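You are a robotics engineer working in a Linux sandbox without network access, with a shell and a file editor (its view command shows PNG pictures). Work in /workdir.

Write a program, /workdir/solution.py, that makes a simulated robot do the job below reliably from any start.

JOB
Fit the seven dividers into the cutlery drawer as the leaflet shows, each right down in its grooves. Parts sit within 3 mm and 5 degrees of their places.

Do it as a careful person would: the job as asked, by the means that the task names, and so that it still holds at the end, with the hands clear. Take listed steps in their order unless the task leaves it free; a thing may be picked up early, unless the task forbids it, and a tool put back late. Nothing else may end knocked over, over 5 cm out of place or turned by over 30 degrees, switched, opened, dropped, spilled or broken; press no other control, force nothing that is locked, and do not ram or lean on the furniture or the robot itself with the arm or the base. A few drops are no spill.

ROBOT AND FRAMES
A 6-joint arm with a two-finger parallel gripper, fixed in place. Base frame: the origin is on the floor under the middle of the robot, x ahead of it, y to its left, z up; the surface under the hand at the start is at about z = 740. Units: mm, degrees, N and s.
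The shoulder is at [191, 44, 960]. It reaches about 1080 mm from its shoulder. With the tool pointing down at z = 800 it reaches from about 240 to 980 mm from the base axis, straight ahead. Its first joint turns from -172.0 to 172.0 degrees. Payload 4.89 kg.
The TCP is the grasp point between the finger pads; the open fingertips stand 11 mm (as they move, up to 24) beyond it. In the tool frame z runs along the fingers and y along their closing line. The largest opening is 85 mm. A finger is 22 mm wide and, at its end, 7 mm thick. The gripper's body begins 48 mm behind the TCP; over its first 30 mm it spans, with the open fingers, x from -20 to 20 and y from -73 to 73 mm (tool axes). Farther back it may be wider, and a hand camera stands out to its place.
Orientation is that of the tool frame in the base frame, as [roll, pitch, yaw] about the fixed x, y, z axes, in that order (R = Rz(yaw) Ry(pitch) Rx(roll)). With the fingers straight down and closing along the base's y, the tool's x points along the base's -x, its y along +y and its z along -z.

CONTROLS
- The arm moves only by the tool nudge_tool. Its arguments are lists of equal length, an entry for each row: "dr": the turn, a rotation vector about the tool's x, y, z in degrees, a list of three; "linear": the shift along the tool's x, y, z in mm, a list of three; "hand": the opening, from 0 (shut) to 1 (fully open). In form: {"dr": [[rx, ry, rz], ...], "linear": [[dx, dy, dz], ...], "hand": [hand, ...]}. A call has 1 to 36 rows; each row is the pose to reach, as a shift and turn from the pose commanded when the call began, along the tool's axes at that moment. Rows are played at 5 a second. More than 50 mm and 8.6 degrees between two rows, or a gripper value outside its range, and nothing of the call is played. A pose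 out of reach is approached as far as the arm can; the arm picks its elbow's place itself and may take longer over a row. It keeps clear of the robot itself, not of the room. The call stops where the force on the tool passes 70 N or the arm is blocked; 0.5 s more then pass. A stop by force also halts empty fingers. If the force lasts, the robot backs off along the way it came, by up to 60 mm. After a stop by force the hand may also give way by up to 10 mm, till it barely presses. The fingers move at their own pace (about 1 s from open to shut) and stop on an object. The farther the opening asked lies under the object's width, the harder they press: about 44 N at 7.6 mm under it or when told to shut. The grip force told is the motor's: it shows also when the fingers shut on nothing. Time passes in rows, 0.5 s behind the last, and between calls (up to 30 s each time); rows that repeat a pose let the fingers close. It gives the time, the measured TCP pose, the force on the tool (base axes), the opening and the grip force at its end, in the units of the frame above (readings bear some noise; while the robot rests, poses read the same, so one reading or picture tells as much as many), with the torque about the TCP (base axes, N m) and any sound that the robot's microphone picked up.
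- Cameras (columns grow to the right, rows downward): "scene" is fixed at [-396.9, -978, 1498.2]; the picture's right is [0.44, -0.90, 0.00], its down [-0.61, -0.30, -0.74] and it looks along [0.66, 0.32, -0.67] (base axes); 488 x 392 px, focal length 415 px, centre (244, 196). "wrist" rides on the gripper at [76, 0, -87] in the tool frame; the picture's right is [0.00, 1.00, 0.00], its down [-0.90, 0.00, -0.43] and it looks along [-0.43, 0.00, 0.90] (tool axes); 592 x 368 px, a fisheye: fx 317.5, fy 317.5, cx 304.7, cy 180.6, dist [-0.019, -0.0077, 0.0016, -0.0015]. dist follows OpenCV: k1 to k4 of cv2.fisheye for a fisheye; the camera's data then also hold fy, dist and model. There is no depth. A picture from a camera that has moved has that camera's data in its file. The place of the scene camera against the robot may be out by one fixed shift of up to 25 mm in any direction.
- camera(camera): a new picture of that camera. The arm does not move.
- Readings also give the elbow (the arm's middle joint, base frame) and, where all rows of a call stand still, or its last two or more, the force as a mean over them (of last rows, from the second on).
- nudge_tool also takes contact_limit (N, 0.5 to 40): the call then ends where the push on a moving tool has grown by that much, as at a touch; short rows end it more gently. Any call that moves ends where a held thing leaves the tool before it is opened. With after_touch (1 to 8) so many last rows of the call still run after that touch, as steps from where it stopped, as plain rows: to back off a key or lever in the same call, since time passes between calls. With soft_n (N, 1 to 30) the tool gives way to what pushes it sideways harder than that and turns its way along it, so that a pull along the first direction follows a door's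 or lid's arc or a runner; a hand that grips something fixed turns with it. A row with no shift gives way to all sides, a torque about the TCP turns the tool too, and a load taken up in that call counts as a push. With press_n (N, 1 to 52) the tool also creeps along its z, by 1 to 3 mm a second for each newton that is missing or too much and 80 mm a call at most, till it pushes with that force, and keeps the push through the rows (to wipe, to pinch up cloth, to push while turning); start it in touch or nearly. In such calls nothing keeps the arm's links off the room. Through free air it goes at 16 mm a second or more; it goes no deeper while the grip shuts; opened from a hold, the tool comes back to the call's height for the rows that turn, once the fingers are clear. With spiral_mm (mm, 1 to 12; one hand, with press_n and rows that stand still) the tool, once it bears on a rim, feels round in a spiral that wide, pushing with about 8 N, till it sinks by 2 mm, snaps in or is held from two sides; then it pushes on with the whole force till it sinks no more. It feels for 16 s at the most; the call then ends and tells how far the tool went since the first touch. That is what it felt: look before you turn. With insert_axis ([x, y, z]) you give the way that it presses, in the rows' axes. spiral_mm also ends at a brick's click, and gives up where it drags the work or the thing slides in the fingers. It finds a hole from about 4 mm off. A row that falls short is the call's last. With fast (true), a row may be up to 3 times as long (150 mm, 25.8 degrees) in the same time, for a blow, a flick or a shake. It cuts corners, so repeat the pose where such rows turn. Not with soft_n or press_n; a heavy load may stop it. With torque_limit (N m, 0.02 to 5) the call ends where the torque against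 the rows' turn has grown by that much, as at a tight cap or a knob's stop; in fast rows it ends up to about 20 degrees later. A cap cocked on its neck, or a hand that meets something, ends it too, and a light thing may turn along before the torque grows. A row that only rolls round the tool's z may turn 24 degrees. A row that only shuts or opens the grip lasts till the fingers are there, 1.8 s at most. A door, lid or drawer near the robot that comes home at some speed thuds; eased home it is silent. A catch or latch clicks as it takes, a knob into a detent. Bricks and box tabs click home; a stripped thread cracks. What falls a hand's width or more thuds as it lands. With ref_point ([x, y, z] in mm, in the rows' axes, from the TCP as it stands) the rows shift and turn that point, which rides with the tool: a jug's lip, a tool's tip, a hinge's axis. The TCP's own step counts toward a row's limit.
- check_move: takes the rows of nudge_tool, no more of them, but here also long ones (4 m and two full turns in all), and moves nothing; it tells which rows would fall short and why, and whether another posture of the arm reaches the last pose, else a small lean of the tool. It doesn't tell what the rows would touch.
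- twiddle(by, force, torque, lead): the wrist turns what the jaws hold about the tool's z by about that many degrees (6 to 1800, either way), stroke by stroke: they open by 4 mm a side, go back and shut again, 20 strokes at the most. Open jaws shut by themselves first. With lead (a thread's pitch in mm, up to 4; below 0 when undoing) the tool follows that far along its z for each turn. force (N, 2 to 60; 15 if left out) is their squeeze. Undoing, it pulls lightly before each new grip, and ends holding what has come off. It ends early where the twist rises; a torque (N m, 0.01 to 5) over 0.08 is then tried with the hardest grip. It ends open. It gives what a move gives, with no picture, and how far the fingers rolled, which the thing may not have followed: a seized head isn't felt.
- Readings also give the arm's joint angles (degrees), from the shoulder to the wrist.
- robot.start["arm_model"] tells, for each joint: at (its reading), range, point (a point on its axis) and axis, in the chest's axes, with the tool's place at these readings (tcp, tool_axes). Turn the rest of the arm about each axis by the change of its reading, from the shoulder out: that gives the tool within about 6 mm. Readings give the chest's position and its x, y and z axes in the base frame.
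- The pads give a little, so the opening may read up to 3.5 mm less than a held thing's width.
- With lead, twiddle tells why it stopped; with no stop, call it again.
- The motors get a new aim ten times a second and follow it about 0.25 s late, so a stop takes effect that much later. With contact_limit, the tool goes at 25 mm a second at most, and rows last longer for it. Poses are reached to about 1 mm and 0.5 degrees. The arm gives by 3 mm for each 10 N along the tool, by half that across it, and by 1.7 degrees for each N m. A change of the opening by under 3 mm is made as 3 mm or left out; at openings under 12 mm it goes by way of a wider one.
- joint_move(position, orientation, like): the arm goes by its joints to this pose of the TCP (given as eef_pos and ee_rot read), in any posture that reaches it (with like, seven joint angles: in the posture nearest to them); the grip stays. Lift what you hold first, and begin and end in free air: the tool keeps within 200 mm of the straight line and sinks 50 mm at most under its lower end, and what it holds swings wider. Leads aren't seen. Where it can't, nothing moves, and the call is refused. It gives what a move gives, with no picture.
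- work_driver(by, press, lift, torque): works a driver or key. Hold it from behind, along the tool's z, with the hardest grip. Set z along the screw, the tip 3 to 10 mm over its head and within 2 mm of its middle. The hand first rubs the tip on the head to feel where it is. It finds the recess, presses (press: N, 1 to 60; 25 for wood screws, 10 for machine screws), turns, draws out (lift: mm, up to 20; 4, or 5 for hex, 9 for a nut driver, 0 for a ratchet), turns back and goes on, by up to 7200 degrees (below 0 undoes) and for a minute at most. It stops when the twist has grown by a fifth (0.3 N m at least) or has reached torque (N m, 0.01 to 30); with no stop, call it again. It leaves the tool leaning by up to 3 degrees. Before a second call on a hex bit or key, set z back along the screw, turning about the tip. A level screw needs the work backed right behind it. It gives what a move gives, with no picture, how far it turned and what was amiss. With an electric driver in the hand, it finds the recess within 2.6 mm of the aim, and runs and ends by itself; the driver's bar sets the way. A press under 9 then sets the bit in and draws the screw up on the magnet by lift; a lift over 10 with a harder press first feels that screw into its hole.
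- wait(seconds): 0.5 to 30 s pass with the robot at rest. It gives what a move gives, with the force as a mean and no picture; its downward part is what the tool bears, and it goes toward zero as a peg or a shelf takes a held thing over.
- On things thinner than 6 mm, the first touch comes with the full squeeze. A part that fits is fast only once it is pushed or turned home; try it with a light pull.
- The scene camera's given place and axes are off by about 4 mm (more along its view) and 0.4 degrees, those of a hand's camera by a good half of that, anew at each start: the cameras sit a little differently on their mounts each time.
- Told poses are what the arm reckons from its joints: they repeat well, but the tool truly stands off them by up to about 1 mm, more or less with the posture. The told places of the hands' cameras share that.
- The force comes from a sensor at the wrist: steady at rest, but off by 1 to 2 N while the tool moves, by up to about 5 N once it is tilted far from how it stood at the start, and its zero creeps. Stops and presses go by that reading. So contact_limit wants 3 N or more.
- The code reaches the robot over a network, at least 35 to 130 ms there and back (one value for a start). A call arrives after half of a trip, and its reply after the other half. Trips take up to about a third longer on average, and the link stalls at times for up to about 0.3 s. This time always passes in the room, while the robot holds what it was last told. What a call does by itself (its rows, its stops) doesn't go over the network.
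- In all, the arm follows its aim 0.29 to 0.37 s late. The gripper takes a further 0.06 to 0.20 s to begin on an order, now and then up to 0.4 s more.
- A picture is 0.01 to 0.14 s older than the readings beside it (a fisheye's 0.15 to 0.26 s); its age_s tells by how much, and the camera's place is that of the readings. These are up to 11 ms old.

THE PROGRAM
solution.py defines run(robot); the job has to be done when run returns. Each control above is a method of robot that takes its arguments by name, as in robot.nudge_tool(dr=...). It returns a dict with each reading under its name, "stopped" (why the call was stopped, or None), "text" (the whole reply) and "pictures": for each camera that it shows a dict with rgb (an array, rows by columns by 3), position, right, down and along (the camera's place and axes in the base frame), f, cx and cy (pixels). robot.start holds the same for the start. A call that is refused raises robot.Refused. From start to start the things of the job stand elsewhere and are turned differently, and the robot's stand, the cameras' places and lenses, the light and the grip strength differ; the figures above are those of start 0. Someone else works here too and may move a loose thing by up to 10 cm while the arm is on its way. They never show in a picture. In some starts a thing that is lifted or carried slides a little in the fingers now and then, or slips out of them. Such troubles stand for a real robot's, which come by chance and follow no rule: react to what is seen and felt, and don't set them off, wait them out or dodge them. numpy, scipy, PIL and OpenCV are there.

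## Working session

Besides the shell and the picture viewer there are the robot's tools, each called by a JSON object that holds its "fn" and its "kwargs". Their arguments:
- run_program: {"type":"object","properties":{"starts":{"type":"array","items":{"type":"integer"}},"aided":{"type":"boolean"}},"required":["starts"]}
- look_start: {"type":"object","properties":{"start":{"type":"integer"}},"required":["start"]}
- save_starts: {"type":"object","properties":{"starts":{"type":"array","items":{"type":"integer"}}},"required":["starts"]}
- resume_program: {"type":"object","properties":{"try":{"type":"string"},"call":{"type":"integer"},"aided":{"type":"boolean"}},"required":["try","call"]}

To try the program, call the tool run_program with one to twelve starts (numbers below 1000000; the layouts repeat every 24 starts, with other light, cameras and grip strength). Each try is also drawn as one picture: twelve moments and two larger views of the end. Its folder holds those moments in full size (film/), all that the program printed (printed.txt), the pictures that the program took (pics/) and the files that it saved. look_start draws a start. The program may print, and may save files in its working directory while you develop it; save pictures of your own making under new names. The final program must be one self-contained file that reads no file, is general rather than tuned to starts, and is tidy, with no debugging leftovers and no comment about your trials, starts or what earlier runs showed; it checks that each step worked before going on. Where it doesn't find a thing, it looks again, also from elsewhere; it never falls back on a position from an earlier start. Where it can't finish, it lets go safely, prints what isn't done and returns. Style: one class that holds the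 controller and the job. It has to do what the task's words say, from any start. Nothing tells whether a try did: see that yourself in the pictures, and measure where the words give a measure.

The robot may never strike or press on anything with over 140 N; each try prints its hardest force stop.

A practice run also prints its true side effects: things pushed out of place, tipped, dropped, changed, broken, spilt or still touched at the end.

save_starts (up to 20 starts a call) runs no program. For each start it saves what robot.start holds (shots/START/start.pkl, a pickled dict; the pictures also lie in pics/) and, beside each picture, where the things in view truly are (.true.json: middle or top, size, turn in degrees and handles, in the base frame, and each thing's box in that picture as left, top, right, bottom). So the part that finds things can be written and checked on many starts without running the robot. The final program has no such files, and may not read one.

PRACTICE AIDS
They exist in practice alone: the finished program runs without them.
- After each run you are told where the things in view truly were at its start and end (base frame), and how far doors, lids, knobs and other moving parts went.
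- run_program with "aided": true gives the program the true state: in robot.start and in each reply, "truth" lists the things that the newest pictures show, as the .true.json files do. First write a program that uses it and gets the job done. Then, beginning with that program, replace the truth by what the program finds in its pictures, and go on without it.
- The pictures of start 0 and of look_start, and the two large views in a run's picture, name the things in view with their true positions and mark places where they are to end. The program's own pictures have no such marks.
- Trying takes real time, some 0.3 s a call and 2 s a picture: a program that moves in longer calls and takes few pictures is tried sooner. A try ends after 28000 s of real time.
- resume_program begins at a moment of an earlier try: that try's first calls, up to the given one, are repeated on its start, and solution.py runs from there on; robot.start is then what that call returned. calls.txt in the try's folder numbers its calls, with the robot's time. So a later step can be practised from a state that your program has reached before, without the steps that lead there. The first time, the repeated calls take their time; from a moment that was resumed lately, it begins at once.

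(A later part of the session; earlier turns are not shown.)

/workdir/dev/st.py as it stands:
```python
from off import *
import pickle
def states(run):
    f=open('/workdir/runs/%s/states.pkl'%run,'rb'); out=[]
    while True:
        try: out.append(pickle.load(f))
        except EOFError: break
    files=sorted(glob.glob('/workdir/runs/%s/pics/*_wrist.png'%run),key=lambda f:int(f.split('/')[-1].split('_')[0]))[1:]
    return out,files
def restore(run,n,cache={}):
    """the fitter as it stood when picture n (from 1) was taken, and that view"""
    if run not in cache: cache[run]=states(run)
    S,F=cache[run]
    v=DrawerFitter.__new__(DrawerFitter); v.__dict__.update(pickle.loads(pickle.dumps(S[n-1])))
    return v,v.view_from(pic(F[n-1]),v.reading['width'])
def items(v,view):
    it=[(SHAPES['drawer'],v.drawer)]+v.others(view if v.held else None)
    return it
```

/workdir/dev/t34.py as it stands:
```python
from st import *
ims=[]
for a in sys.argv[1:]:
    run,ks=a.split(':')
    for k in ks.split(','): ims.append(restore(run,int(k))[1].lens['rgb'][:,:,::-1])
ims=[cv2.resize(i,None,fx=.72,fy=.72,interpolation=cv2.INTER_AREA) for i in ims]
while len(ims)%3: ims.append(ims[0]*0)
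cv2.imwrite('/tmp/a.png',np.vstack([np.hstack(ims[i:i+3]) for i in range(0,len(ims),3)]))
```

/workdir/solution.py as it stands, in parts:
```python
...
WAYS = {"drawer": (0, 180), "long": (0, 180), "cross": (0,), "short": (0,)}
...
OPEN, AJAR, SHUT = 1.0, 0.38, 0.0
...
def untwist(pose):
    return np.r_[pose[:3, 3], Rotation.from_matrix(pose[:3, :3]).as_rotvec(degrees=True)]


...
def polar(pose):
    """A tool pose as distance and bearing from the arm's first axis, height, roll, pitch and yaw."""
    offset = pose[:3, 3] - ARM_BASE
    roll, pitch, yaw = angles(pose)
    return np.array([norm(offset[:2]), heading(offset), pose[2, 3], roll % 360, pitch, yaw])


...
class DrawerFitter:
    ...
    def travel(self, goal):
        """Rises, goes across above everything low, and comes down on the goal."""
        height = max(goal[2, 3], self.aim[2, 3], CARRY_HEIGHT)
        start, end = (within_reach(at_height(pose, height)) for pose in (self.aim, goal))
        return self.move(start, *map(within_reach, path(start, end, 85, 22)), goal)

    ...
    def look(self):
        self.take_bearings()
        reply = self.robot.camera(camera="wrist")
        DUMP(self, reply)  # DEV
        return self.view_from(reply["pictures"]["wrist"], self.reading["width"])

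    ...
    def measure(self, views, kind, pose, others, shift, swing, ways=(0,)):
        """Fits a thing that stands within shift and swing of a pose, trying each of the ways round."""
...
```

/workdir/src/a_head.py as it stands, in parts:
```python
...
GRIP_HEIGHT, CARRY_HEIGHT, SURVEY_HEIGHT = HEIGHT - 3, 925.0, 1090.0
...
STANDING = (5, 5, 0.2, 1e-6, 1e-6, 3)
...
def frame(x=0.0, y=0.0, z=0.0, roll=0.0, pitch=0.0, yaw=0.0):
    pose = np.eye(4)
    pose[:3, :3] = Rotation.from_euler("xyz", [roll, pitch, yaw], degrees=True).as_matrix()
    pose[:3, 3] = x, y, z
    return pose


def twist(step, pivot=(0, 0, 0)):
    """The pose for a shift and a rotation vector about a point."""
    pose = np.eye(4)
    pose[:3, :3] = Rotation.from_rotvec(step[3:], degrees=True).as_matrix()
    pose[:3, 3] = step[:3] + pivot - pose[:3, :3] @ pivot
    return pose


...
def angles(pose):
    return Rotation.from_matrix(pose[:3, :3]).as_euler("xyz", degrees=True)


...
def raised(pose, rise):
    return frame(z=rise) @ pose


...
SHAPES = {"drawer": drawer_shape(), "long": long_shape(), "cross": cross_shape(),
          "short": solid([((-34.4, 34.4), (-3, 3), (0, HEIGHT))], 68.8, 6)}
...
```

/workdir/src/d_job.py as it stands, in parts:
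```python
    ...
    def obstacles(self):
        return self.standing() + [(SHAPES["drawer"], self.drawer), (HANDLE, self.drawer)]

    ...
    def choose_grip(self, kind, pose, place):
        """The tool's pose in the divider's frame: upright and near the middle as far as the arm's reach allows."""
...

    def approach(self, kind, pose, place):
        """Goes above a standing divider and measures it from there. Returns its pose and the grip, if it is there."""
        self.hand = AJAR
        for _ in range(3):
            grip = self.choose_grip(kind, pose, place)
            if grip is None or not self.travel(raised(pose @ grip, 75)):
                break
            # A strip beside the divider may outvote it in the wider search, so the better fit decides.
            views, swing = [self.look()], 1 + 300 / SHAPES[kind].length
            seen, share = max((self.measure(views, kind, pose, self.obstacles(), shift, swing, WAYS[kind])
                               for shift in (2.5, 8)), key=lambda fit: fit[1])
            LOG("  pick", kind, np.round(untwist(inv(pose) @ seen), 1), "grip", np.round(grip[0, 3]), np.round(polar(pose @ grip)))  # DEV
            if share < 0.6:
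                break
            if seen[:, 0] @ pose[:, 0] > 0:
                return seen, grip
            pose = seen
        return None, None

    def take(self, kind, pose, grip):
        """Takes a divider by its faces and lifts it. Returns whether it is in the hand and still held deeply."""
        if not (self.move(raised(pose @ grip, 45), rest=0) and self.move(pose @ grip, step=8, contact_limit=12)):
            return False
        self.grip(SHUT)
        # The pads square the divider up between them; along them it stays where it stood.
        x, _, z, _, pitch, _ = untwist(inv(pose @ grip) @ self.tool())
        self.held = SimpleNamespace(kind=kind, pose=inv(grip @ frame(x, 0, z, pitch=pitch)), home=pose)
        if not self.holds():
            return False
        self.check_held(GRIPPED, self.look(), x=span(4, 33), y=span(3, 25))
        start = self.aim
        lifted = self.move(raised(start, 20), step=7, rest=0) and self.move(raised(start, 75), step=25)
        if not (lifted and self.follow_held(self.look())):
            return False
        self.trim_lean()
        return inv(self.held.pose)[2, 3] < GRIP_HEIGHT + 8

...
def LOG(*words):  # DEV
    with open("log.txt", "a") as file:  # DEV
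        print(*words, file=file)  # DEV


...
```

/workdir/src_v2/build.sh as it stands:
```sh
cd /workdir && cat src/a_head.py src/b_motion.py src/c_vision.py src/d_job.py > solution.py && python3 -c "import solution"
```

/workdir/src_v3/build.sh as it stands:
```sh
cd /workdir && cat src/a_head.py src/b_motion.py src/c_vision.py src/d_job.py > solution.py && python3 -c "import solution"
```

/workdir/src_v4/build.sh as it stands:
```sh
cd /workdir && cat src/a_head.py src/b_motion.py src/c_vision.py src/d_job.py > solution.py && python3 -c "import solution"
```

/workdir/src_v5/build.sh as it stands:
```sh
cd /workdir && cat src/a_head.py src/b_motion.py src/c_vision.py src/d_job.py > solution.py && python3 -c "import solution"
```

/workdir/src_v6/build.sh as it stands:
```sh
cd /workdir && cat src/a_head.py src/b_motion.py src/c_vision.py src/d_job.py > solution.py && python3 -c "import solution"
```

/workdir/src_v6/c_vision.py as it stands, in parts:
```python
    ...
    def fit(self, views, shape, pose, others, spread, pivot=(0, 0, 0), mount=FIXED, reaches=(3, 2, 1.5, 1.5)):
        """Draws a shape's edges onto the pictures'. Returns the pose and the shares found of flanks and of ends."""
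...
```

```bash
cd /workdir && sh src/build.sh && tail -3 solution.py && cat runs/034_start*/printed.txt | head; python3 dev/sum.py 034 | cut -c1-2200
```

```text
    state["truth"] = reply.get("truth")  # DEV
    with open("states.pkl", "ab") as file:  # DEV
        pickle.dump(state, file)  # DEV
10: cal0.90 |L <JOLT rack 30 239> <STOP stopped in row 5: the held thing left the tool; the com> <TAKE FAILED True False> held@18(0.74 0.74 x0.0 z-19.2 p0.0) <TAKE FAILED True True> <PUT BACK> <STOP stopped in row 14: the force on the tool changed by as > |L <AGAIN> cal0.91 chk@41 [0.31 0.2 ] [-0.5 0.1 -0.3 -0.5 0.1 1.6] <RECOVER long 0.51 [ 154. -828.  765.] [-303.  -27.   25.]> <JOLT drawer 95 66> drawer(4.7 -4.4 1.4) <INSERT FAILED> drawer(7.8 1.8 0.2) <INSERT FAILED> drawer(-5.0 3.4 0.8) <INSERT FAILED> <PUT BACK> <STOP stopped in row 15: the force on the tool changed by as > <AGAIN> cal0.91 chk@68 [0.27 0.17] [ 0.2 -0.1 -0.2 0.2 0. -0.2] <RECOVER long 0.52 [ 156. -830.  765.] [-303.  -30.   25.]> held@78(0.73 0.74 x-0.1 z-3.8 p-0.2) |C <JOLT rack 95 319> <AGAIN> cal0.88 <JOLT late 95 319> chk@97 [0.51 0.7 ] [-0.1 0.5 0.5 -0.1 0.6 0.4] <RECOVER cross 0.62 [ -52. -864.  764.] [-517.   95.   24.]> <AGAIN> cal0.91 chk@118 [0.44 0. ] [ 0.4 0.2 -1.3 0.4 0.2 -1.6] <RECOVER cross 0.6 [ -52. -862.  765.] [-482.   80.   25.]> held@126(0.78 0.78 x-1.8 z0.0 p-0.0) held@128(0.79 0.44 x0.0 z2.0 p-3.6) s1.9 |S <JOLT rack 60 69> <TAKE FAILED True False> <TAKE FAILED True False> <TAKE FAILED True False> <AGAIN> cal0.87 chk@149 [0.4 0.89] [0.1 0.1 2.1 0.1 0.1 2. ] held@151(0.76 0.54 x-1.5 z-0.1 p-0.0) w47 w45 w43 |S <JOLT drawer 12 5> held@160(0.79 0.77 x-0.7 z-10.8 p0.1) drawer(-9.2 6.9 0.3) <INSERT FAILED> drawer(-9.2 6.8 0.3) <INSERT FAILED> drawer(-9.2 6.8 0.3) <INSERT FAILED> <PUT BACK>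 <STOP stopped in row 12: the force on the tool changed by as > <AGAIN> off@162 off@164 off@166 off@168 cal0.91 chk@177 [0.44 0.74] [-0.5 0.3 1.1 -0.5 0.2 1.5] <RECOVER short 0.55 [ 604. -320.  765.] [368.  65.  25.]> held@188(0.74 0.77 x-0.0 z-6.4 p0.7) |S <JOLT rack 30 9> <AGAIN> off@195 off@197 cal0.91 <JOLT late 30 9> chk@206 [0.39 0.49] [ 0.1 0.1 31.2 0.1 0.2 31.3] held@208(0.76 0.62 x-1.6 z-0.1 p-0.0) drawer(-7.6 -4.1 -1.1) <INSERT FAILED> drawer(-6.9 6.5 -0.6) <INSERT FAILED> drawer(-6.5 3.7 -0.5) <INSERT FAILED> <PUT BACK> <STOP stopped in row 14: the force on the tool changed by as > <AGAIN> off@214 off@218 cal0.91 chk@227 [0.48 0.94] [ 0.8 -0.1 3.3 0.8 -0.1 2.6] <RECOVER short 0
142: cal0.85 |L <JOLT rack 95 290> <AGAIN> cal0.78 chk@29 [0.03 0.01] [ 0. 0.2 -0.3 0. 0. -0.5] |L <JOLT drawer 12 204> held@40(0.85 0.88 x-0.0 z-2.1 p4.5) drawer(-3.8 4.4 1.1) <INSERT FAILED> drawer(-3.8 4.4 1.1) <INSERT FAILED> drawer(-3.8 4.4 1.1) <INSERT FAILED> <PUT BACK> <STOP stopped in row 15: the force on the tool changed by as > <AGAIN> off@42 cal0.86 chk@57 [0.02 0. ] [ 0. 0.1 0.8 0. -0.1 0.7] <RECOVER long 0.69 [  90. -923.  765.] [321.  21.  25.]> w43 chk@70 [0.89 0.71] [-0.2 0.7 -0.2 -0.2 0.1 2.3] |C <JOLT rack 30 196> <AGAIN> cal0.81 <JOLT late 30 196> chk@86 [0.14 0.38] [ 0.7 -0.4 23.5 0.7 -0.2 24.8] <RECOVER cross 0.63 [ -40. -936.  765.] [392. -42.  25.]> held@97(0.76 0.89 x0.0 z0.0 p-3.7) <INSERT FAILED> <INSERT FAILED> <INSERT FAILED> <PUT BACK> <STOP stopped in row 14: the force on the tool changed by as > <AGAIN> off@101 off@105 off@107 cal0.79 chk@116 [0.21 0. ] [-0. 0.8 -2.6 -0. 1.1 -1.7] <RECOVER cross 0.56 [ -39. -933.  765.] [416. -65.  25.]> off@118 held@125(0.85 0.89 x-0.6 z-0.1 p2.0) held@126(0.77 0.44 x0.6 z-0.0 p-0.9) |S <JOLT rack 95 343> <AGAIN> cal0.82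 chk@145 [0.22 0.56] [-0.1 -0.1 -1.9 -0.1 -0. -1.9] held@149(0.74 0.85 x0.0 z-4.6 p-0.5) w45 |S <JOLT drawer 60 138> drawer(-4.1 -1.0 1.6) <INSERT FAILED> drawer(-4.0 0.1 1.6) <INSERT FAILED> drawer(-4.1 -0.9 1.6) <INSERT FAILED> <PUT BACK> <STOP stopped in row 12: the force on the tool changed by as > <AGAIN> cal0.90 chk@173 [0.08 0.81] [-0.2 -0.2 3.4 -0.2 -0.2 3.6] <RECOVER short 0.58 [ 525. -306.  765.] [-427.  -88.   25.]> <STOP stopped in row 5: the held thing left the tool; the com> <TAKE FAILED True False> <STOP stopped in row 4: the held thing left the tool; the com> <AGAIN> cal0.91 chk@199 [0.08 0.7 ] [-0.5 0.1 16.1 -0.5 0. 16.3] <RECOVER short 0.59 [ 526. -303.  765.] [-430.  -89.   25.]> w45 |S <JOLT rack 30 95> <AGAIN> cal0.89 <JOLT late 30 95> chk@228 [0.14 0.52] [ 0.4 0.7 37.4 0.4 0.4 37.4] drawer(-0.2 -3.5 -0.7) <INSERT FAILED> drawer(-0.2 -6.0 -0.8) <INSERT FAILED> <INSERT FAILED> <PUT BACK> <STOP stopped in row 14: the force on the tool changed by as > <AGAIN> off@235 off@236 off@238 off@240 off@241 cal0.84 chk@249 [0.11 0.53] [-0.4 -0.2 0.5 -0.4 -0.2 1.1] <RECOVE
155: cal0.90 |L <JOLT rack 95 136> <AGAIN> cal0.86 chk@29 [0.01 0. ] [ 0. -0.1 0.3 0. -0. 0.5] w45 |L held@39(0.84 0.78 x-0.6 z-21.5 p-0.5) <TAKE FAILED True True> <PUT BACK> <STOP stopped in row 15: the force on the tool changed by as > <JOLT drawer 60 114> drawer(6.6 -1.7 1.8) <INSERT FAILED> drawer(6.9 -2.0 1.8) <INSERT FAILED> drawer(7.1 -1.9 1.7) <INSERT FAILED> <PUT BACK> <STOP stopped in row 15: the force on the tool changed by as > <AGAIN> cal0.88 chk@60 [0.01 0. ] [0. 0. 0.4 0. 0.1 0. ] <RECOVER long 0.73 [  72. -894.  765.] [308.   5.  25.]> held@70(0.81 0.93 x-0.4 z-6.7 p-0.6) held@71(0.69 0.74 x-0.1 z-4.0 p0.1) w45 w43 |C <JOLT rack 60 306> <AGAIN> cal0.91 <JOLT late 60 306> chk@89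 [0.12 0.44] [-0. 0.1 37. -0. -0.2 39.3] <RECOVER cross 0.67 [ -15. -918.  765.] [381. -60.  25.]> <AGAIN> cal0.83 chk@110 [0.17 0.09] [-0. -0.1 -0.9 -0. -0.1 -0.9] <RECOVER cross 0.63 [ -15. -917.  765.] [383. -41.  25.]> held@120(0.79 0.89 x0.1 z0.1 p3.6) |S <JOLT rack 12 121> held@125(0.84 0.92 x1.5 z0.1 p0.0) w47 w45 |S <JOLT drawer 12 2> drawer(8.7 -8.3 -0.8) <INSERT FAILED> drawer(8.7 -8.3 -0.8) <INSERT FAILED> drawer(8.7 -8.2 -0.8) <INSERT FAILED> <PUT BACK> <STOP stopped in row 14: the force on the tool changed by as > <AGAIN> cal0.88 chk@151 [0.09 0.71] [-0.3 0.1 4.3 -0.3 0. 4.7] held@153(0.85 0.77 x1.7 z0.1 p-0.0) w45 w43 |S <JOLT rack 60 349> <AGAIN> cal0.90 <JOLT late 60 349> chk@174 [0.14 0.34] [ 0.1 0.3 11.2 0.1 0.3 11.1] drawer(-0.6 -2.3 0.8) <INSERT FAILED> drawer(-2.0 -2.1 1.0) <INSERT FAILED> drawer(-2.4 -2.2 0.8) <INSERT FAILED> <PUT BACK> <STOP stopped in row 14: the force on the tool changed by as > <AGAIN> off@180 off@183 off@184 off@186 cal0.78 chk@195 [0.15 0.94] [-0.7 -0.1 1.4 -0.7 -0.1 2.1] <RECOVER short 0.64 [ 542. -428.  771.] [-354.   27.   31.]> off@200 w43 |S w45 w43 |F
```

```bash
cd /workdir && grep -v '  off' runs/034_start10/log.txt | grep -v '^     ' | grep -A22 'JOLT rack 30 239' | cut -c1-150; echo ...; grep -v '  off' runs/034_start10/log.txt | grep -A20 'JOLT rack 60 69' | cut -c1-150; cd dev; python3 t34.py 034_start10:14,15,16,132,133,134
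```

```text
JOLT rack 30 239
  pic 14
  measure long [0.58 0.63]
  measure long [0.65 0.61]
  pick long [ 7.2 -8.1 -0.  -0.   0.   1.3] grip 10.0 [870. -85. 789. 180.   0. 132.]
  pic 15
  turn 0.2 0.74
  held 0.71 0.52 [ 0.7   1.14 -0.03 -0.   -0.01  0.  ] 9.9
STOP stopped in row 5: the held thing left the tool; the commanded pose is now the measured one ce: [-0.19, 0.41, 0.17] | ft_torque: [0.01, -0.1, -0.0
TAKE FAILED True False
  pic 16
  measure long [0.66 0.61]
  measure long [0.83 0.61]
  pick long [-14.5  -0.3   0.    0.   -0.    0.6] grip 10.0 [881. -85. 789. 180.   0. 133.]
  pic 17
  turn -0.01 0.62
  held 0.61 0.81 [ 0.09  1.06  0.18 -0.   -0.02  0.  ] 9.9
  pic 18
  turn 0.04 0.74
  held 0.74 0.74 [ 2.000e-02 -4.000e-02 -1.921e+01 -0.000e+00  1.000e-02  0.000e+00] 9.9
TAKE FAILED True True
PUT BACK
STOP stopped in row 14: the force on the tool changed by as much as was asked; the commanded pose now lies on the row's line, as far along as the tool
...
JOLT rack 60 69
  pic 132
  measure short [0.6]
  measure short [0.65]
  pick short [-4.8 -6.5 -0.  -0.  -0.   5.7] grip 0.0 [587. -28. 789. 180.   0.  99.]
TAKE FAILED True False
  pic 133
  measure short [0.65]
  measure short [0.53]
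  pick short [-0.4  0.5  0.   0.   0.   4. ] grip 0.0 [596. -28. 789. 180.   0. 104.]
TAKE FAILED True False
  pic 134
  measure short [0.66]
  measure short [0.65]
  pick short [ 3.5  0.7 -0.  -0.  -0.   0.5] grip 0.0 [595. -28. 789. 180.   0. 108.]
TAKE FAILED True False
AGAIN
  pic 135
  pic 136
  pic 137
  pic 138
```

View /tmp/a.png

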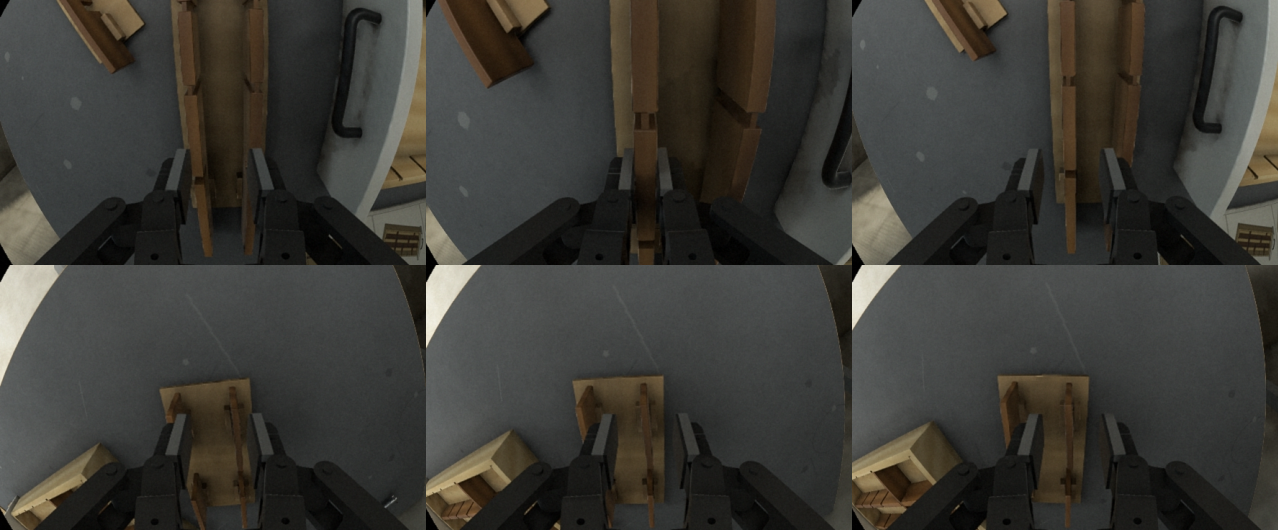

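```bash
cd /workdir/dev; cat > t47.py <<'E'
from st import *
import re
# flank and end shares of every pick, measured again from the stored picture
for run in sys.argv[1:]:
    S,F=states(run); L=open(f'/workdir/runs/{run}/log.txt').read().split('\n'); n=0; o=run[-3:]+':'
    for i,l in enumerate(L):
        if l.startswith('  pic '): n=int(l.split()[1])
        if l.startswith('  pick'):
            kind=l.split()[1]; d=np.array([float(x) for x in re.findall(r'\[([^\]]*)\]',l)[0].split()]); along=float(l.split('grip')[1].split()[0])
            v,w=restore(run,n)
            if abs(angles(v.aim)[1])>3: continue
            best=None
            for way in (0,180):
                pose=raised(v.aim,-75)@inv(frame(along,0,GRIP_HEIGHT,roll=180,yaw=way))
                p,sh=v.fit([w],SHAPES[kind],pose@twist(d),v.obstacles(),STANDING,reaches=(2,1.5,1.5))
                if norm((p-pose@twist(d))[:2,3])<3 and (best is None or sh.sum()>best.sum()): best=sh
            if best is not None and (best.min()<.66 or norm(d[:2])>4): o+=' %s%d(%.2f %.2f|%.0f %.0f %.0f)'%(kind[0],n,*best,d[0],d[1],d[5])
    print(o,flush=True)
E
export OMP_NUM_THREADS=1; (python3 t47.py $(cd ../runs; ls -d 033_* 034_*) > /tmp/o1.txt 2>&1 & python3 t47.py $(cd ../runs; ls -d 025_* 032_*| grep -v 143) > /tmp/o2.txt 2>&1; wait); cat /tmp/o1.txt /tmp/o2.txt
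```

```text
148:
149:
150:
151:
152: s35(0.79 0.62|-1 -0 0)
153:
154: s49(0.63 0.92|-1 1 -1)
155:
156:
157: s58(0.55 0.77|-10 7 1)
158:
159:
t10: l14(0.58 0.70|7 -8 1) l16(0.74 0.93|-14 -0 1) l19(0.78 0.62|-1 0 0) l26(0.51 0.49|-2 8 -179) c82(0.47 0.69|3 -5 -2) s132(0.84 0.54|-5 -6 6) s133(0.59 0.77|-0 0 4) s134(0.66 0.62|4 1 0) s191(0.51 0.69|10 -9 -4) s234(0.85 0.62|-0 -0 -0) s241(0.73 0.77|0 -7 1)
142: l14(0.39 0.45|-6 -1 179) c71(0.47 0.33|-12 4 0) s130(0.61 0.31|-16 3 3) s213(0.51 0.31|-12 9 -2)
155: l14(0.28 0.41|11 -3 180) s124(0.96 0.92|-11 -2 -1) s131(0.91 0.92|-12 -2 -1) s159(0.29 0.31|-3 -3 2)
136:
137: c28(0.72 0.62|1 0 -0)
138:
139: c79(0.92 0.38|-6 4 2) c81(0.49 0.62|-1 6 -1) c82(0.49 0.44|16 1 -2)
140:
141:
142: s49(0.80 0.85|-4 -1 0) s56(0.85 0.92|-4 -1 0)
144: s52(0.78 0.62|-0 -0 -1)
145:
146: s71(0.67 0.46|9 6 -0) s74(0.75 0.85|-8 1 1)
147:
t12: c82(0.96 0.77|12 -1 -0) c132(0.93 0.33|8 1 0)
t19: s120(0.81 0.62|-6 -0 1)
t23: s131(0.82 0.15|-3 -6 -0) s153(0.49 0.31|-3 -5 0) s175(0.50 0.31|-11 -6 -0)
rt5: c105(0.65 0.77|1 -9 -0) s193(0.73 0.46|9 6 0) s229(0.73 0.31|-0 6 0)
```

```bash
cd /workdir && python3 - <<'E'
p='src/d_job.py'; s=open(p).read()
a=s.index('    def approach('); b=s.index('    def take(')
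new='''    def approach(self, kind, pose, place):
        """Goes above a standing divider and measures it from there. Returns its pose and the grip, if it is there.

        One that is off its known place is looked at again from right above, and then has to match better.
        """
        self.hand = AJAR
        for least in (0.6, 0.7, 0.7):
            grip = self.choose_grip(kind, pose, place)
            if grip is None or not self.travel(raised(pose @ grip, 75)):
                break
            # A strip beside the divider may outvote it in the wider search, so the better fit decides.
            views, swing = [self.look()], 1 + 300 / SHAPES[kind].length
            seen, share = max((self.measure(views, kind, pose, self.obstacles(), shift, swing, WAYS[kind])
                               for shift in (2.5, 8)), key=lambda fit: fit[1])
            LOG("  pick", kind, np.round(untwist(inv(pose) @ seen), 1), "grip", np.round(grip[0, 3]), np.round(polar(pose @ grip)))  # DEV
            if share < least:
                break
            if (abs(untwist(inv(pose) @ seen)[[0, 1, 5]]) < (6, 3.5, 2.5)).all():
                return seen, grip
            pose = seen
        return None, None

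'''
open(p,'w').write(s[:a]+new+s[b:])
E
sh src/build.sh && grep -v '# DEV$' solution.py | awk 'length>120'; grep -c 'Mover\|Dropper' solution.py
```

```text
0
```

{"fn": "run_program", "kwargs": {"starts": [160,161,162,163,164,165,166,167,168,169,170,171]}}

```text
start 160: the program ran to its end; ended at 597 s after 329 calls; force stops 0; side effects: none; picture: runs/035_start160/film.png
truly, at the start (base frame, mm): cutlery drawer middle [288.0, -636.0, 787.0], turned -141.0 degrees; long divider middle [122.0, -873.0, 769.0], turned -44.0 degrees; long divider middle [88.0, -907.0, 769.0], turned -44.0 degrees; cross divider middle [-46.0, -919.0, 769.0], turned -132.0 degrees; short divider middle [553.0, -314.0, 769.0], turned -169.0 degrees; short divider middle [574.0, -422.0, 769.0], turned -169.0 degrees; short divider middle [500.0, -324.0, 769.0], turned -169.0 degrees; short divider middle [521.0, -432.0, 769.0], turned -169.0 degrees; divider rack middle [537.0, -373.0, 749.0], turned -169.0 degrees
truly, at the end (base frame, mm): cutlery drawer middle [288.0, -636.0, 787.0], turned -141.0 degrees; long divider middle [291.0, -681.0, 775.0], turned -141.0 degrees; long divider middle [244.0, -624.0, 775.0], turned -141.0 degrees; cross divider middle [214.0, -697.0, 775.0], turned -141.0 degrees; short divider middle [322.0, -703.0, 775.0], turned -140.0 degrees; short divider middle [321.0, -513.0, 775.0], turned -141.0 degrees; short divider middle [415.0, -627.0, 775.0], turned -141.0 degrees; short divider middle [321.0, -607.0, 775.0], turned -141.0 degrees; divider rack middle [537.0, -373.0, 749.0], turned -169.0 degrees

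start 161: the program ran to its end; ended at 593 s after 334 calls; force stops 0; side effects: none; picture: runs/035_start161/film.png
truly, at the start (base frame, mm): cutlery drawer middle [305.0, -544.0, 787.0], turned -130.0 degrees; long divider middle [139.0, -797.0, 769.0], turned -39.0 degrees; long divider middle [109.0, -834.0, 769.0], turned -39.0 degrees; cross divider middle [22.0, -909.0, 769.0], turned -126.0 degrees; short divider middle [468.0, -203.0, 769.0], turned -124.0 degrees; short divider middle [559.0, -265.0, 769.0], turned -124.0 degrees; short divider middle [437.0, -247.0, 769.0], turned -124.0 degrees; short divider middle [528.0, -309.0, 769.0], turned -124.0 degrees; divider rack middle [498.0, -256.0, 749.0], turned -124.0 degrees
truly, at the end (base frame, mm): cutlery drawer middle [305.0, -544.0, 787.0], turned -130.0 degrees; long divider middle [317.0, -588.0, 775.0], turned -130.0 degrees; long divider middle [260.0, -541.0, 775.0], turned -130.0 degrees; cross divider middle [243.0, -618.0, 775.0], turned -130.0 degrees; short divider middle [351.0, -604.0, 775.0], turned -130.0 degrees; short divider middle [315.0, -418.0, 775.0], turned -130.0 degrees; short divider middle [428.0, -512.0, 775.0], turned -130.0 degrees; short divider middle [333.0, -510.0, 775.0], turned -130.0 degrees; divider rack middle [498.0, -256.0, 749.0], turned -124.0 degrees

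start 162: the program ran to its end; ended at 584 s after 329 calls; force stops 0; side effects: none; picture: runs/035_start162/film.png
truly, at the start (base frame, mm): cutlery drawer middle [327.0, -580.0, 787.0], turned 66.0 degrees; long divider middle [131.0, -814.0, 769.0], turned -42.0 degrees; long divider middle [99.0, -849.0, 769.0], turned -42.0 degrees; cross divider middle [-25.0, -842.0, 769.0], turned -129.0 degrees; short divider middle [537.0, -288.0, 769.0], turned -124.0 degrees; short divider middle [629.0, -349.0, 769.0], turned -124.0 degrees; short divider middle [507.0, -333.0, 769.0], turned -124.0 degrees; short divider middle [599.0, -394.0, 769.0], turned -124.0 degrees; divider rack middle [568.0, -341.0, 749.0], turned -124.0 degrees
truly, at the end (base frame, mm): cutlery drawer middle [327.0, -580.0, 787.0], turned 66.0 degrees; long divider middle [304.0, -542.0, 775.0], turned 66.0 degrees; long divider middle [371.0, -571.0, 775.0], turned 66.0 degrees; cross divider middle [366.0, -493.0, 775.0], turned -114.0 degrees; short divider middle [218.0, -646.0, 775.0], turned -114.0 degrees; short divider middle [309.0, -621.0, 775.0], turned -114.0 degrees; short divider middle [266.0, -536.0, 775.0], turned -114.0 degrees; short divider middle [352.0, -705.0, 775.0], turned -114.0 degrees; leaflet middle [581.0, -865.0, 873.0], turned -140.0 degrees

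start 163: the program ran to its end; ended at 625 s after 342 calls; force stops 0; side effects: none; picture: runs/035_start163/film.png
truly, at the start (base frame, mm): cutlery drawer middle [620.0, -348.0, 787.0], turned -92.0 degrees; long divider middle [574.0, -630.0, 769.0], turned 4.0 degrees; long divider middle [577.0, -678.0, 769.0], turned 4.0 degrees; cross divider middle [564.0, -761.0, 769.0], turned -84.0 degrees; short divider middle [548.0, 56.0, 769.0], turned -79.0 degrees; short divider middle [656.0, 77.0, 769.0], turned -79.0 degrees; short divider middle [559.0, 3.0, 769.0], turned -79.0 degrees; short divider middle [667.0, 24.0, 769.0], turned -79.0 degrees; divider rack middle [607.0, 40.0, 749.0], turned -79.0 degrees
truly, at the end (base frame, mm): cutlery drawer middle [620.0, -348.0, 787.0], turned -92.0 degrees; long divider middle [655.0, -374.0, 775.0], turned -92.0 degrees; long divider middle [582.0, -373.0, 775.0], turned -92.0 degrees; cross divider middle [617.0, -444.0, 775.0], turned -92.0 degrees; short divider middle [696.0, -246.0, 775.0], turned -92.0 degrees; short divider middle [621.0, -303.0, 775.0], turned -91.0 degrees; short divider middle [693.0, -366.0, 775.0], turned -92.0 degrees; short divider middle [550.0, -241.0, 775.0], turned -92.0 degrees; divider rack middle [607.0, 41.0, 749.0], turned -79.0 degrees

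start 164: the program ran to its end; ended at 567 s after 326 calls; force stops 0; side effects: none; picture: runs/035_start164/film.png
truly, at the start (base frame, mm): cutlery drawer middle [346.0, -594.0, 787.0], turned -136.0 degrees; long divider middle [135.0, -807.0, 769.0], turned -42.0 degrees; long divider middle [103.0, -843.0, 769.0], turned -42.0 degrees; cross divider middle [-12.0, -875.0, 769.0], turned -158.0 degrees; short divider middle [513.0, -272.0, 769.0], turned -124.0 degrees; short divider middle [605.0, -333.0, 769.0], turned -124.0 degrees; short divider middle [483.0, -317.0, 769.0], turned -124.0 degrees; short divider middle [575.0, -378.0, 769.0], turned -124.0 degrees; divider rack middle [544.0, -325.0, 749.0], turned -124.0 degrees
truly, at the end (base frame, mm): cutlery drawer middle [346.0, -594.0, 787.0], turned -136.0 degrees; long divider middle [353.0, -638.0, 775.0], turned -136.0 degrees; long divider middle [303.0, -585.0, 775.0], turned -136.0 degrees; cross divider middle [277.0, -660.0, 775.0], turned -136.0 degrees; short divider middle [472.0, -574.0, 775.0], turned -136.0 degrees; short divider middle [378.0, -564.0, 775.0], turned -137.0 degrees; short divider middle [385.0, -657.0, 775.0], turned -136.0 degrees; short divider middle [371.0, -468.0, 775.0], turned -136.0 degrees; divider rack middle [544.0, -325.0, 749.0], turned -124.0 degrees

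start 165: the program ran to its end; ended at 593 s after 326 calls; force stops 0; side effects: none; picture: runs/035_start165/film.png
truly, at the start (base frame, mm): cutlery drawer middle [359.0, -536.0, 787.0], turned -143.0 degrees; long divider middle [197.0, -798.0, 769.0], turned -49.0 degrees; long divider middle [160.0, -829.0, 769.0], turned -49.0 degrees; cross divider middle [-2.0, -843.0, 769.0], turned -118.0 degrees; short divider middle [615.0, -225.0, 769.0], turned -144.0 degrees; short divider middle [680.0, -314.0, 769.0], turned -144.0 degrees; short divider middle [571.0, -257.0, 769.0], turned -144.0 degrees; short divider middle [636.0, -346.0, 769.0], turned -144.0 degrees; divider rack middle [625.0, -285.0, 749.0], turned -144.0 degrees
truly, at the end (base frame, mm): cutlery drawer middle [359.0, -536.0, 787.0], turned -143.0 degrees; long divider middle [359.0, -581.0, 775.0], turned -143.0 degrees; long divider middle [316.0, -522.0, 775.0], turned -143.0 degrees; cross divider middle [281.0, -592.0, 775.0], turned -143.0 degrees; short divider middle [389.0, -604.0, 775.0], turned -143.0 degrees; short divider middle [399.0, -415.0, 775.0], turned -143.0 degrees; short divider middle [486.0, -533.0, 775.0], turned -143.0 degrees; short divider middle [393.0, -509.0, 775.0], turned -143.0 degrees; divider rack middle [625.0, -285.0, 749.0], turned -144.0 degrees

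start 166: the program ran to its end; ended at 620 s after 348 calls; force stops 0; side effects: none; picture: runs/035_start166/film.png
truly, at the start (base frame, mm): cutlery drawer middle [312.0, -658.0, 787.0], turned -134.0 degrees; long divider middle [121.0, -884.0, 769.0], turned -45.0 degrees; long divider middle [87.0, -918.0, 769.0], turned -45.0 degrees; cross divider middle [-41.0, -929.0, 769.0], turned -143.0 degrees; short divider middle [522.0, -308.0, 769.0], turned -156.0 degrees; short divider middle [567.0, -408.0, 769.0], turned -156.0 degrees; short divider middle [472.0, -330.0, 769.0], turned -156.0 degrees; short divider middle [517.0, -430.0, 769.0], turned -156.0 degrees; divider rack middle [519.0, -369.0, 749.0], turned -156.0 degrees
truly, at the end (base frame, mm): cutlery drawer middle [312.0, -658.0, 787.0], turned -134.0 degrees; long divider middle [321.0, -702.0, 775.0], turned -133.0 degrees; long divider middle [267.0, -652.0, 775.0], turned -134.0 degrees; cross divider middle [246.0, -728.0, 775.0], turned -133.0 degrees; short divider middle [354.0, -721.0, 775.0], turned -133.0 degrees; short divider middle [330.0, -532.0, 775.0], turned -134.0 degrees; short divider middle [437.0, -633.0, 775.0], turned -133.0 degrees; short divider middle [342.0, -627.0, 775.0], turned -133.0 degrees; divider rack middle [519.0, -369.0, 749.0], turned -156.0 degrees

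start 167: the program ran to its end; ended at 572 s after 323 calls; force stops 0; side effects: none; picture: runs/035_start167/film.png
truly, at the start (base frame, mm): cutlery drawer middle [278.0, -510.0, 787.0], turned -132.0 degrees; long divider middle [109.0, -753.0, 769.0], turned -53.0 degrees; long divider middle [71.0, -782.0, 769.0], turned -53.0 degrees; cross divider middle [-98.0, -816.0, 769.0], turned -118.0 degrees; short divider middle [551.0, -227.0, 769.0], turned -163.0 degrees; short divider middle [584.0, -332.0, 769.0], turned -163.0 degrees; short divider middle [499.0, -243.0, 769.0], turned -163.0 degrees; short divider middle [532.0, -348.0, 769.0], turned -163.0 degrees; divider rack middle [90.0, -767.0, 749.0], turned -143.0 degrees
truly, at the end (base frame, mm): cutlery drawer middle [278.0, -510.0, 787.0], turned -132.0 degrees; long divider middle [289.0, -553.0, 775.0], turned -132.0 degrees; long divider middle [234.0, -505.0, 775.0], turned -132.0 degrees; cross divider middle [214.0, -581.0, 775.0], turned -132.0 degrees; short divider middle [322.0, -571.0, 775.0], turned -132.0 degrees; short divider middle [293.0, -383.0, 775.0], turned -132.0 degrees; short divider middle [403.0, -482.0, 775.0], turned -132.0 degrees; short divider middle [308.0, -476.0, 775.0], turned -132.0 degrees; divider rack middle [541.0, -287.0, 749.0], turned -163.0 degrees

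start 168: the program ran to its end; ended at 555 s after 325 calls; force stops 0; side effects: none; picture: runs/035_start168/film.png
truly, at the start (base frame, mm): cutlery drawer middle [372.0, -602.0, 787.0], turned -131.0 degrees; long divider middle [167.0, -813.0, 769.0], turned -46.0 degrees; long divider middle [133.0, -846.0, 769.0], turned -46.0 degrees; cross divider middle [58.0, -966.0, 769.0], turned -168.0 degrees; short divider middle [551.0, -284.0, 769.0], turned -115.0 degrees; short divider middle [650.0, -331.0, 769.0], turned -115.0 degrees; short divider middle [528.0, -333.0, 769.0], turned -115.0 degrees; short divider middle [628.0, -380.0, 769.0], turned -115.0 degrees; divider rack middle [150.0, -829.0, 749.0], turned -136.0 degrees
truly, at the end (base frame, mm): cutlery drawer middle [372.0, -602.0, 787.0], turned -131.0 degrees; long divider middle [383.0, -645.0, 775.0], turned -131.0 degrees; long divider middle [327.0, -597.0, 775.0], turned -131.0 degrees; cross divider middle [309.0, -674.0, 775.0], turned -131.0 degrees; short divider middle [496.0, -572.0, 775.0], turned -131.0 degrees; short divider middle [401.0, -568.0, 775.0], turned -131.0 degrees; short divider middle [417.0, -662.0, 775.0], turned -131.0 degrees; short divider middle [385.0, -475.0, 775.0], turned -132.0 degrees; divider rack middle [589.0, -332.0, 749.0], turned -115.0 degrees

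start 169: the program ran to its end; ended at 968 s after 479 calls; force stops 0; side effects: none; picture: runs/035_start169/film.png
truly, at the start (base frame, mm): cutlery drawer middle [254.0, -661.0, 787.0], turned -131.0 degrees; long divider middle [72.0, -890.0, 769.0], turned -45.0 degrees; long divider middle [38.0, -924.0, 769.0], turned -45.0 degrees; cross divider middle [-58.0, -984.0, 769.0], turned -167.0 degrees; short divider middle [542.0, -385.0, 769.0], turned -153.0 degrees; short divider middle [593.0, -483.0, 769.0], turned -153.0 degrees; short divider middle [494.0, -410.0, 769.0], turned -153.0 degrees; short divider middle [545.0, -508.0, 769.0], turned -153.0 degrees; divider rack middle [55.0, -907.0, 749.0], turned -135.0 degrees
truly, at the end (base frame, mm): cutlery drawer middle [254.0, -662.0, 787.0], turned -131.0 degrees; long divider middle [265.0, -705.0, 775.0], turned -131.0 degrees; long divider middle [209.0, -656.0, 775.0], turned -131.0 degrees; cross divider middle [190.0, -733.0, 775.0], turned -131.0 degrees; short divider middle [298.0, -722.0, 775.0], turned -131.0 degrees; short divider middle [268.0, -535.0, 775.0], turned -131.0 degrees; short divider middle [378.0, -632.0, 775.0], turned -131.0 degrees; short divider middle [284.0, -629.0, 775.0], turned -131.0 degrees; divider rack middle [544.0, -446.0, 749.0], turned -153.0 degrees

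start 170: the program ran to its end; ended at 587 s after 333 calls; force stops 0; side effects: none; picture: runs/035_start170/film.png
truly, at the start (base frame, mm): cutlery drawer middle [344.0, -536.0, 787.0], turned -143.0 degrees; long divider middle [142.0, -743.0, 769.0], turned -43.0 degrees; long divider middle [109.0, -779.0, 769.0], turned -43.0 degrees; cross divider middle [-27.0, -785.0, 769.0], turned -130.0 degrees; short divider middle [537.0, -191.0, 769.0], turned -140.0 degrees; short divider middle [608.0, -275.0, 769.0], turned -140.0 degrees; short divider middle [496.0, -226.0, 769.0], turned -140.0 degrees; short divider middle [567.0, -310.0, 769.0], turned -140.0 degrees; divider rack middle [125.0, -761.0, 749.0], turned -133.0 degrees; divider rack middle [-27.0, -785.0, 749.0], turned -130.0 degrees
truly, at the end (base frame, mm): cutlery drawer middle [344.0, -536.0, 787.0], turned -143.0 degrees; long divider middle [346.0, -580.0, 775.0], turned -143.0 degrees; long divider middle [302.0, -521.0, 775.0], turned -143.0 degrees; cross divider middle [267.0, -592.0, 775.0], turned -143.0 degrees; short divider middle [376.0, -604.0, 775.0], turned -144.0 degrees; short divider middle [384.0, -414.0, 775.0], turned -143.0 degrees; short divider middle [471.0, -532.0, 775.0], turned -143.0 degrees; short divider middle [380.0, -509.0, 775.0], turned -143.0 degrees; divider rack middle [552.0, -250.0, 749.0], turned -140.0 degrees

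start 171: the program ran to its end; ended at 581 s after 327 calls; force stops 0; side effects: none; picture: runs/035_start171/film.png
truly, at the start (base frame, mm): cutlery drawer middle [405.0, -665.0, 787.0], turned -125.0 degrees; long divider middle [209.0, -890.0, 769.0], turned -43.0 degrees; long divider middle [176.0, -925.0, 769.0], turned -43.0 degrees; cross divider middle [-7.0, -905.0, 769.0], turned -138.0 degrees; short divider middle [630.0, -289.0, 769.0], turned -171.0 degrees; short divider middle [648.0, -397.0, 769.0], turned -171.0 degrees; short divider middle [577.0, -297.0, 769.0], turned -171.0 degrees; short divider middle [595.0, -406.0, 769.0], turned -171.0 degrees
truly, at the end (base frame, mm): cutlery drawer middle [405.0, -665.0, 787.0], turned -125.0 degrees; long divider middle [421.0, -706.0, 775.0], turned -125.0 degrees; long divider middle [360.0, -665.0, 775.0], turned -125.0 degrees; cross divider middle [350.0, -744.0, 775.0], turned -125.0 degrees; short divider middle [456.0, -719.0, 775.0], turned -125.0 degrees; short divider middle [403.0, -537.0, 775.0], turned -125.0 degrees; short divider middle [524.0, -621.0, 775.0], turned -125.0 degrees; short divider middle [430.0, -628.0, 775.0], turned -124.0 degrees; divider rack middle [613.0, -347.0, 749.0], turned -171.0 degrees
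```

```bash
cd /workdir; cat runs/035_start*/printed.txt | head; python3 dev/sum.py 035 | cut -c1-1100
```

```text
160: cal0.90 |L w45+ w41 |L w47 w45 |C held@30(0.85 0.89 x0.0 z-0.5 p-1.9) |S w45 |S w45 |S |S |F
161: cal0.80 |L held@17(0.77 0.71 x0.1 z-5.9 p-0.2) w43 |L w47 w45 w43 chk@27 [0.9 0.75] [ 0.6 0.2 -1.5 0.6 0.3 2.9] <PRESS> <STOP stopped in row 17: the force on the tool changed by as > chk@29 [0.9 0.8] [ 0.6 0.4 -1.4 0.5 0.2 2. ] |C |S w45 |S |S held@54(0.74 0.77 x-0.0 z-3.1 p-0.0) |S |F chk@76 [0.85 0.94] [-0.1 0. 1.5 -0.1 0.1 2.1]
162: cal0.85 |L w45 |L w41 |C w45 |S |S |S |S |F
163: cal0.87 |L w45 chk@20 [0.92 0.76] [-0.8 -0.4 -1.1 -0.8 0.2 2.3] |L w43 chk@27 [0.91 0.78] [ 0. 0.1 -1.2 0. -0.9 1.9] |C w45 |S |S held@46(0.82 0.62 x-0.1 z-4.6 p0.1) w45 |S held@51(0.85 0.85 x0.5 z-18.6 p0.4) <TAKE FAILED True True> <PUT BACK> <STOP stopped in row 14: the force on the tool changed by as > w45 |S held@60(0.69 0.38 x0.1 z-0.0 p0.0) w43 |F chk@77 [0.92 0.71] [-0.4 0.5 1.8 -0.4 1. 1.9]
164: cal0.89 |L w45 |L w47 w45 |C |S w45 w38 |S w45 |S |S w43 |F
165: cal0.89 |L held@17(0.66 0.84 x-0.1 z-1.9 p-0.1) w45 |L held@24(0.77 0.6 x0.6 z-5.6 p-0.9) |C held@29(0.86 0.44 x-1.4 z0.0 p-0.0) |S |S held@45(0.89 0.92 x0.5 z1.5 p0.4) held@46(0.89 0.92 x-0.6 z-1.9 p-0.6) |S held@52(0.86 0.62 x-0.6 z-3.9 p0.4) |S |F
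166: cal0.92 |L held@16(0.77 0.77 x0.0 z-20.5 p0.0) <TAKE FAILED True True> <PUT BACK> <STOP stopped in row 15: the force on the tool changed by as > w45 |L w45+ sh(0.7 2.1) |C |S <STOP stopped in row 6: the held thing left the tool; the com> <TAKE FAILED True False> w45 |S |S |S |F
167: cal0.85 |L w45 |L w45 |C |S w45 |S held@45(0.83 0.92 x-0.0 z-5.6 p-1.1) w45 |S held@53(0.75 0.77 x0.1 z-4.0 p0.1) |S held@57(0.76 0.62 x-1.6 z-0.1 p-0.0) |F
168: cal0.88 |L w45 w43 |L w45 |C |S w45 |S held@45(0.86 0.69 x0.0 z1.5 p-0.3) |S |S w45 w43 |F
169: cal0.87 |L held@16(0.57 0.94 x0.0 z-5.2 p-0.9) w45 w38 w23 w20++ w14++ <INSERT FAILED> held@19(0.7 0.67 x1.0 z0.8 p6.8) w45 w41 w23 w20++ w14++ <INSERT FAILED> held@21(0.71 0.76 x0.9 z0.7 p6.3) w45 w20++ w14++ <INSERT FAILED> <PUT BACK> <STOP stopped in row 15: the force on the tool changed by as > <AGAIN> cal0.88 chk@37 [0.02 0. ] [-0. 0. -0. -0. -0. 0.2] <RECOVER long 0.57 [  73. -891.  764.] [266.  14.  24.]> w45 |L held@53(0.87 0.88 x-0.6 z-13.1 p0.0) <TAKE FAILED True True> <PUT BACK> <STOP stopped in row 15: the force on the tool changed by as > held@58(0.87 0.88 x0.0 z-4.0 p1.0) w45 w43 w41 |C held@64(0.93 0.89 x-0.0 z-0.1 p-3.0) held@65(0.88 0.89 x-0.0 z0.6 p-3.6) w20 |S w45 w43 |S held@79(0.76 0.92 x-0.1 z-4.0 p0.0) w45 |S |S held@90(0.67 0.38 x-0.7 z-0.0 p-0.0) w43 |F
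170: cal0.88 |L w43 w41 |L w43+ w38 |C w45 |S held@38(0.94 0.77 x-0.1 z-5.5 p-1.2) held@39(0.88 0.85 x0.0 z-5.6 p-0.8) |S w45 |S w45 |S w45 |F
171: cal0.83 |L w45 chk@20 [0.81 0.74] [-0.8 0. 0.6 -0.8 -0.4 1.9] |L w45 w43 |C w47 |S |S w43 |S held@50(0.74 0.38 x-2.1 z-0.0 p-0.0) w43 |S held@57(0.72 0.62 x-1.9 z-0.1 p-0.0) w45 |F
```

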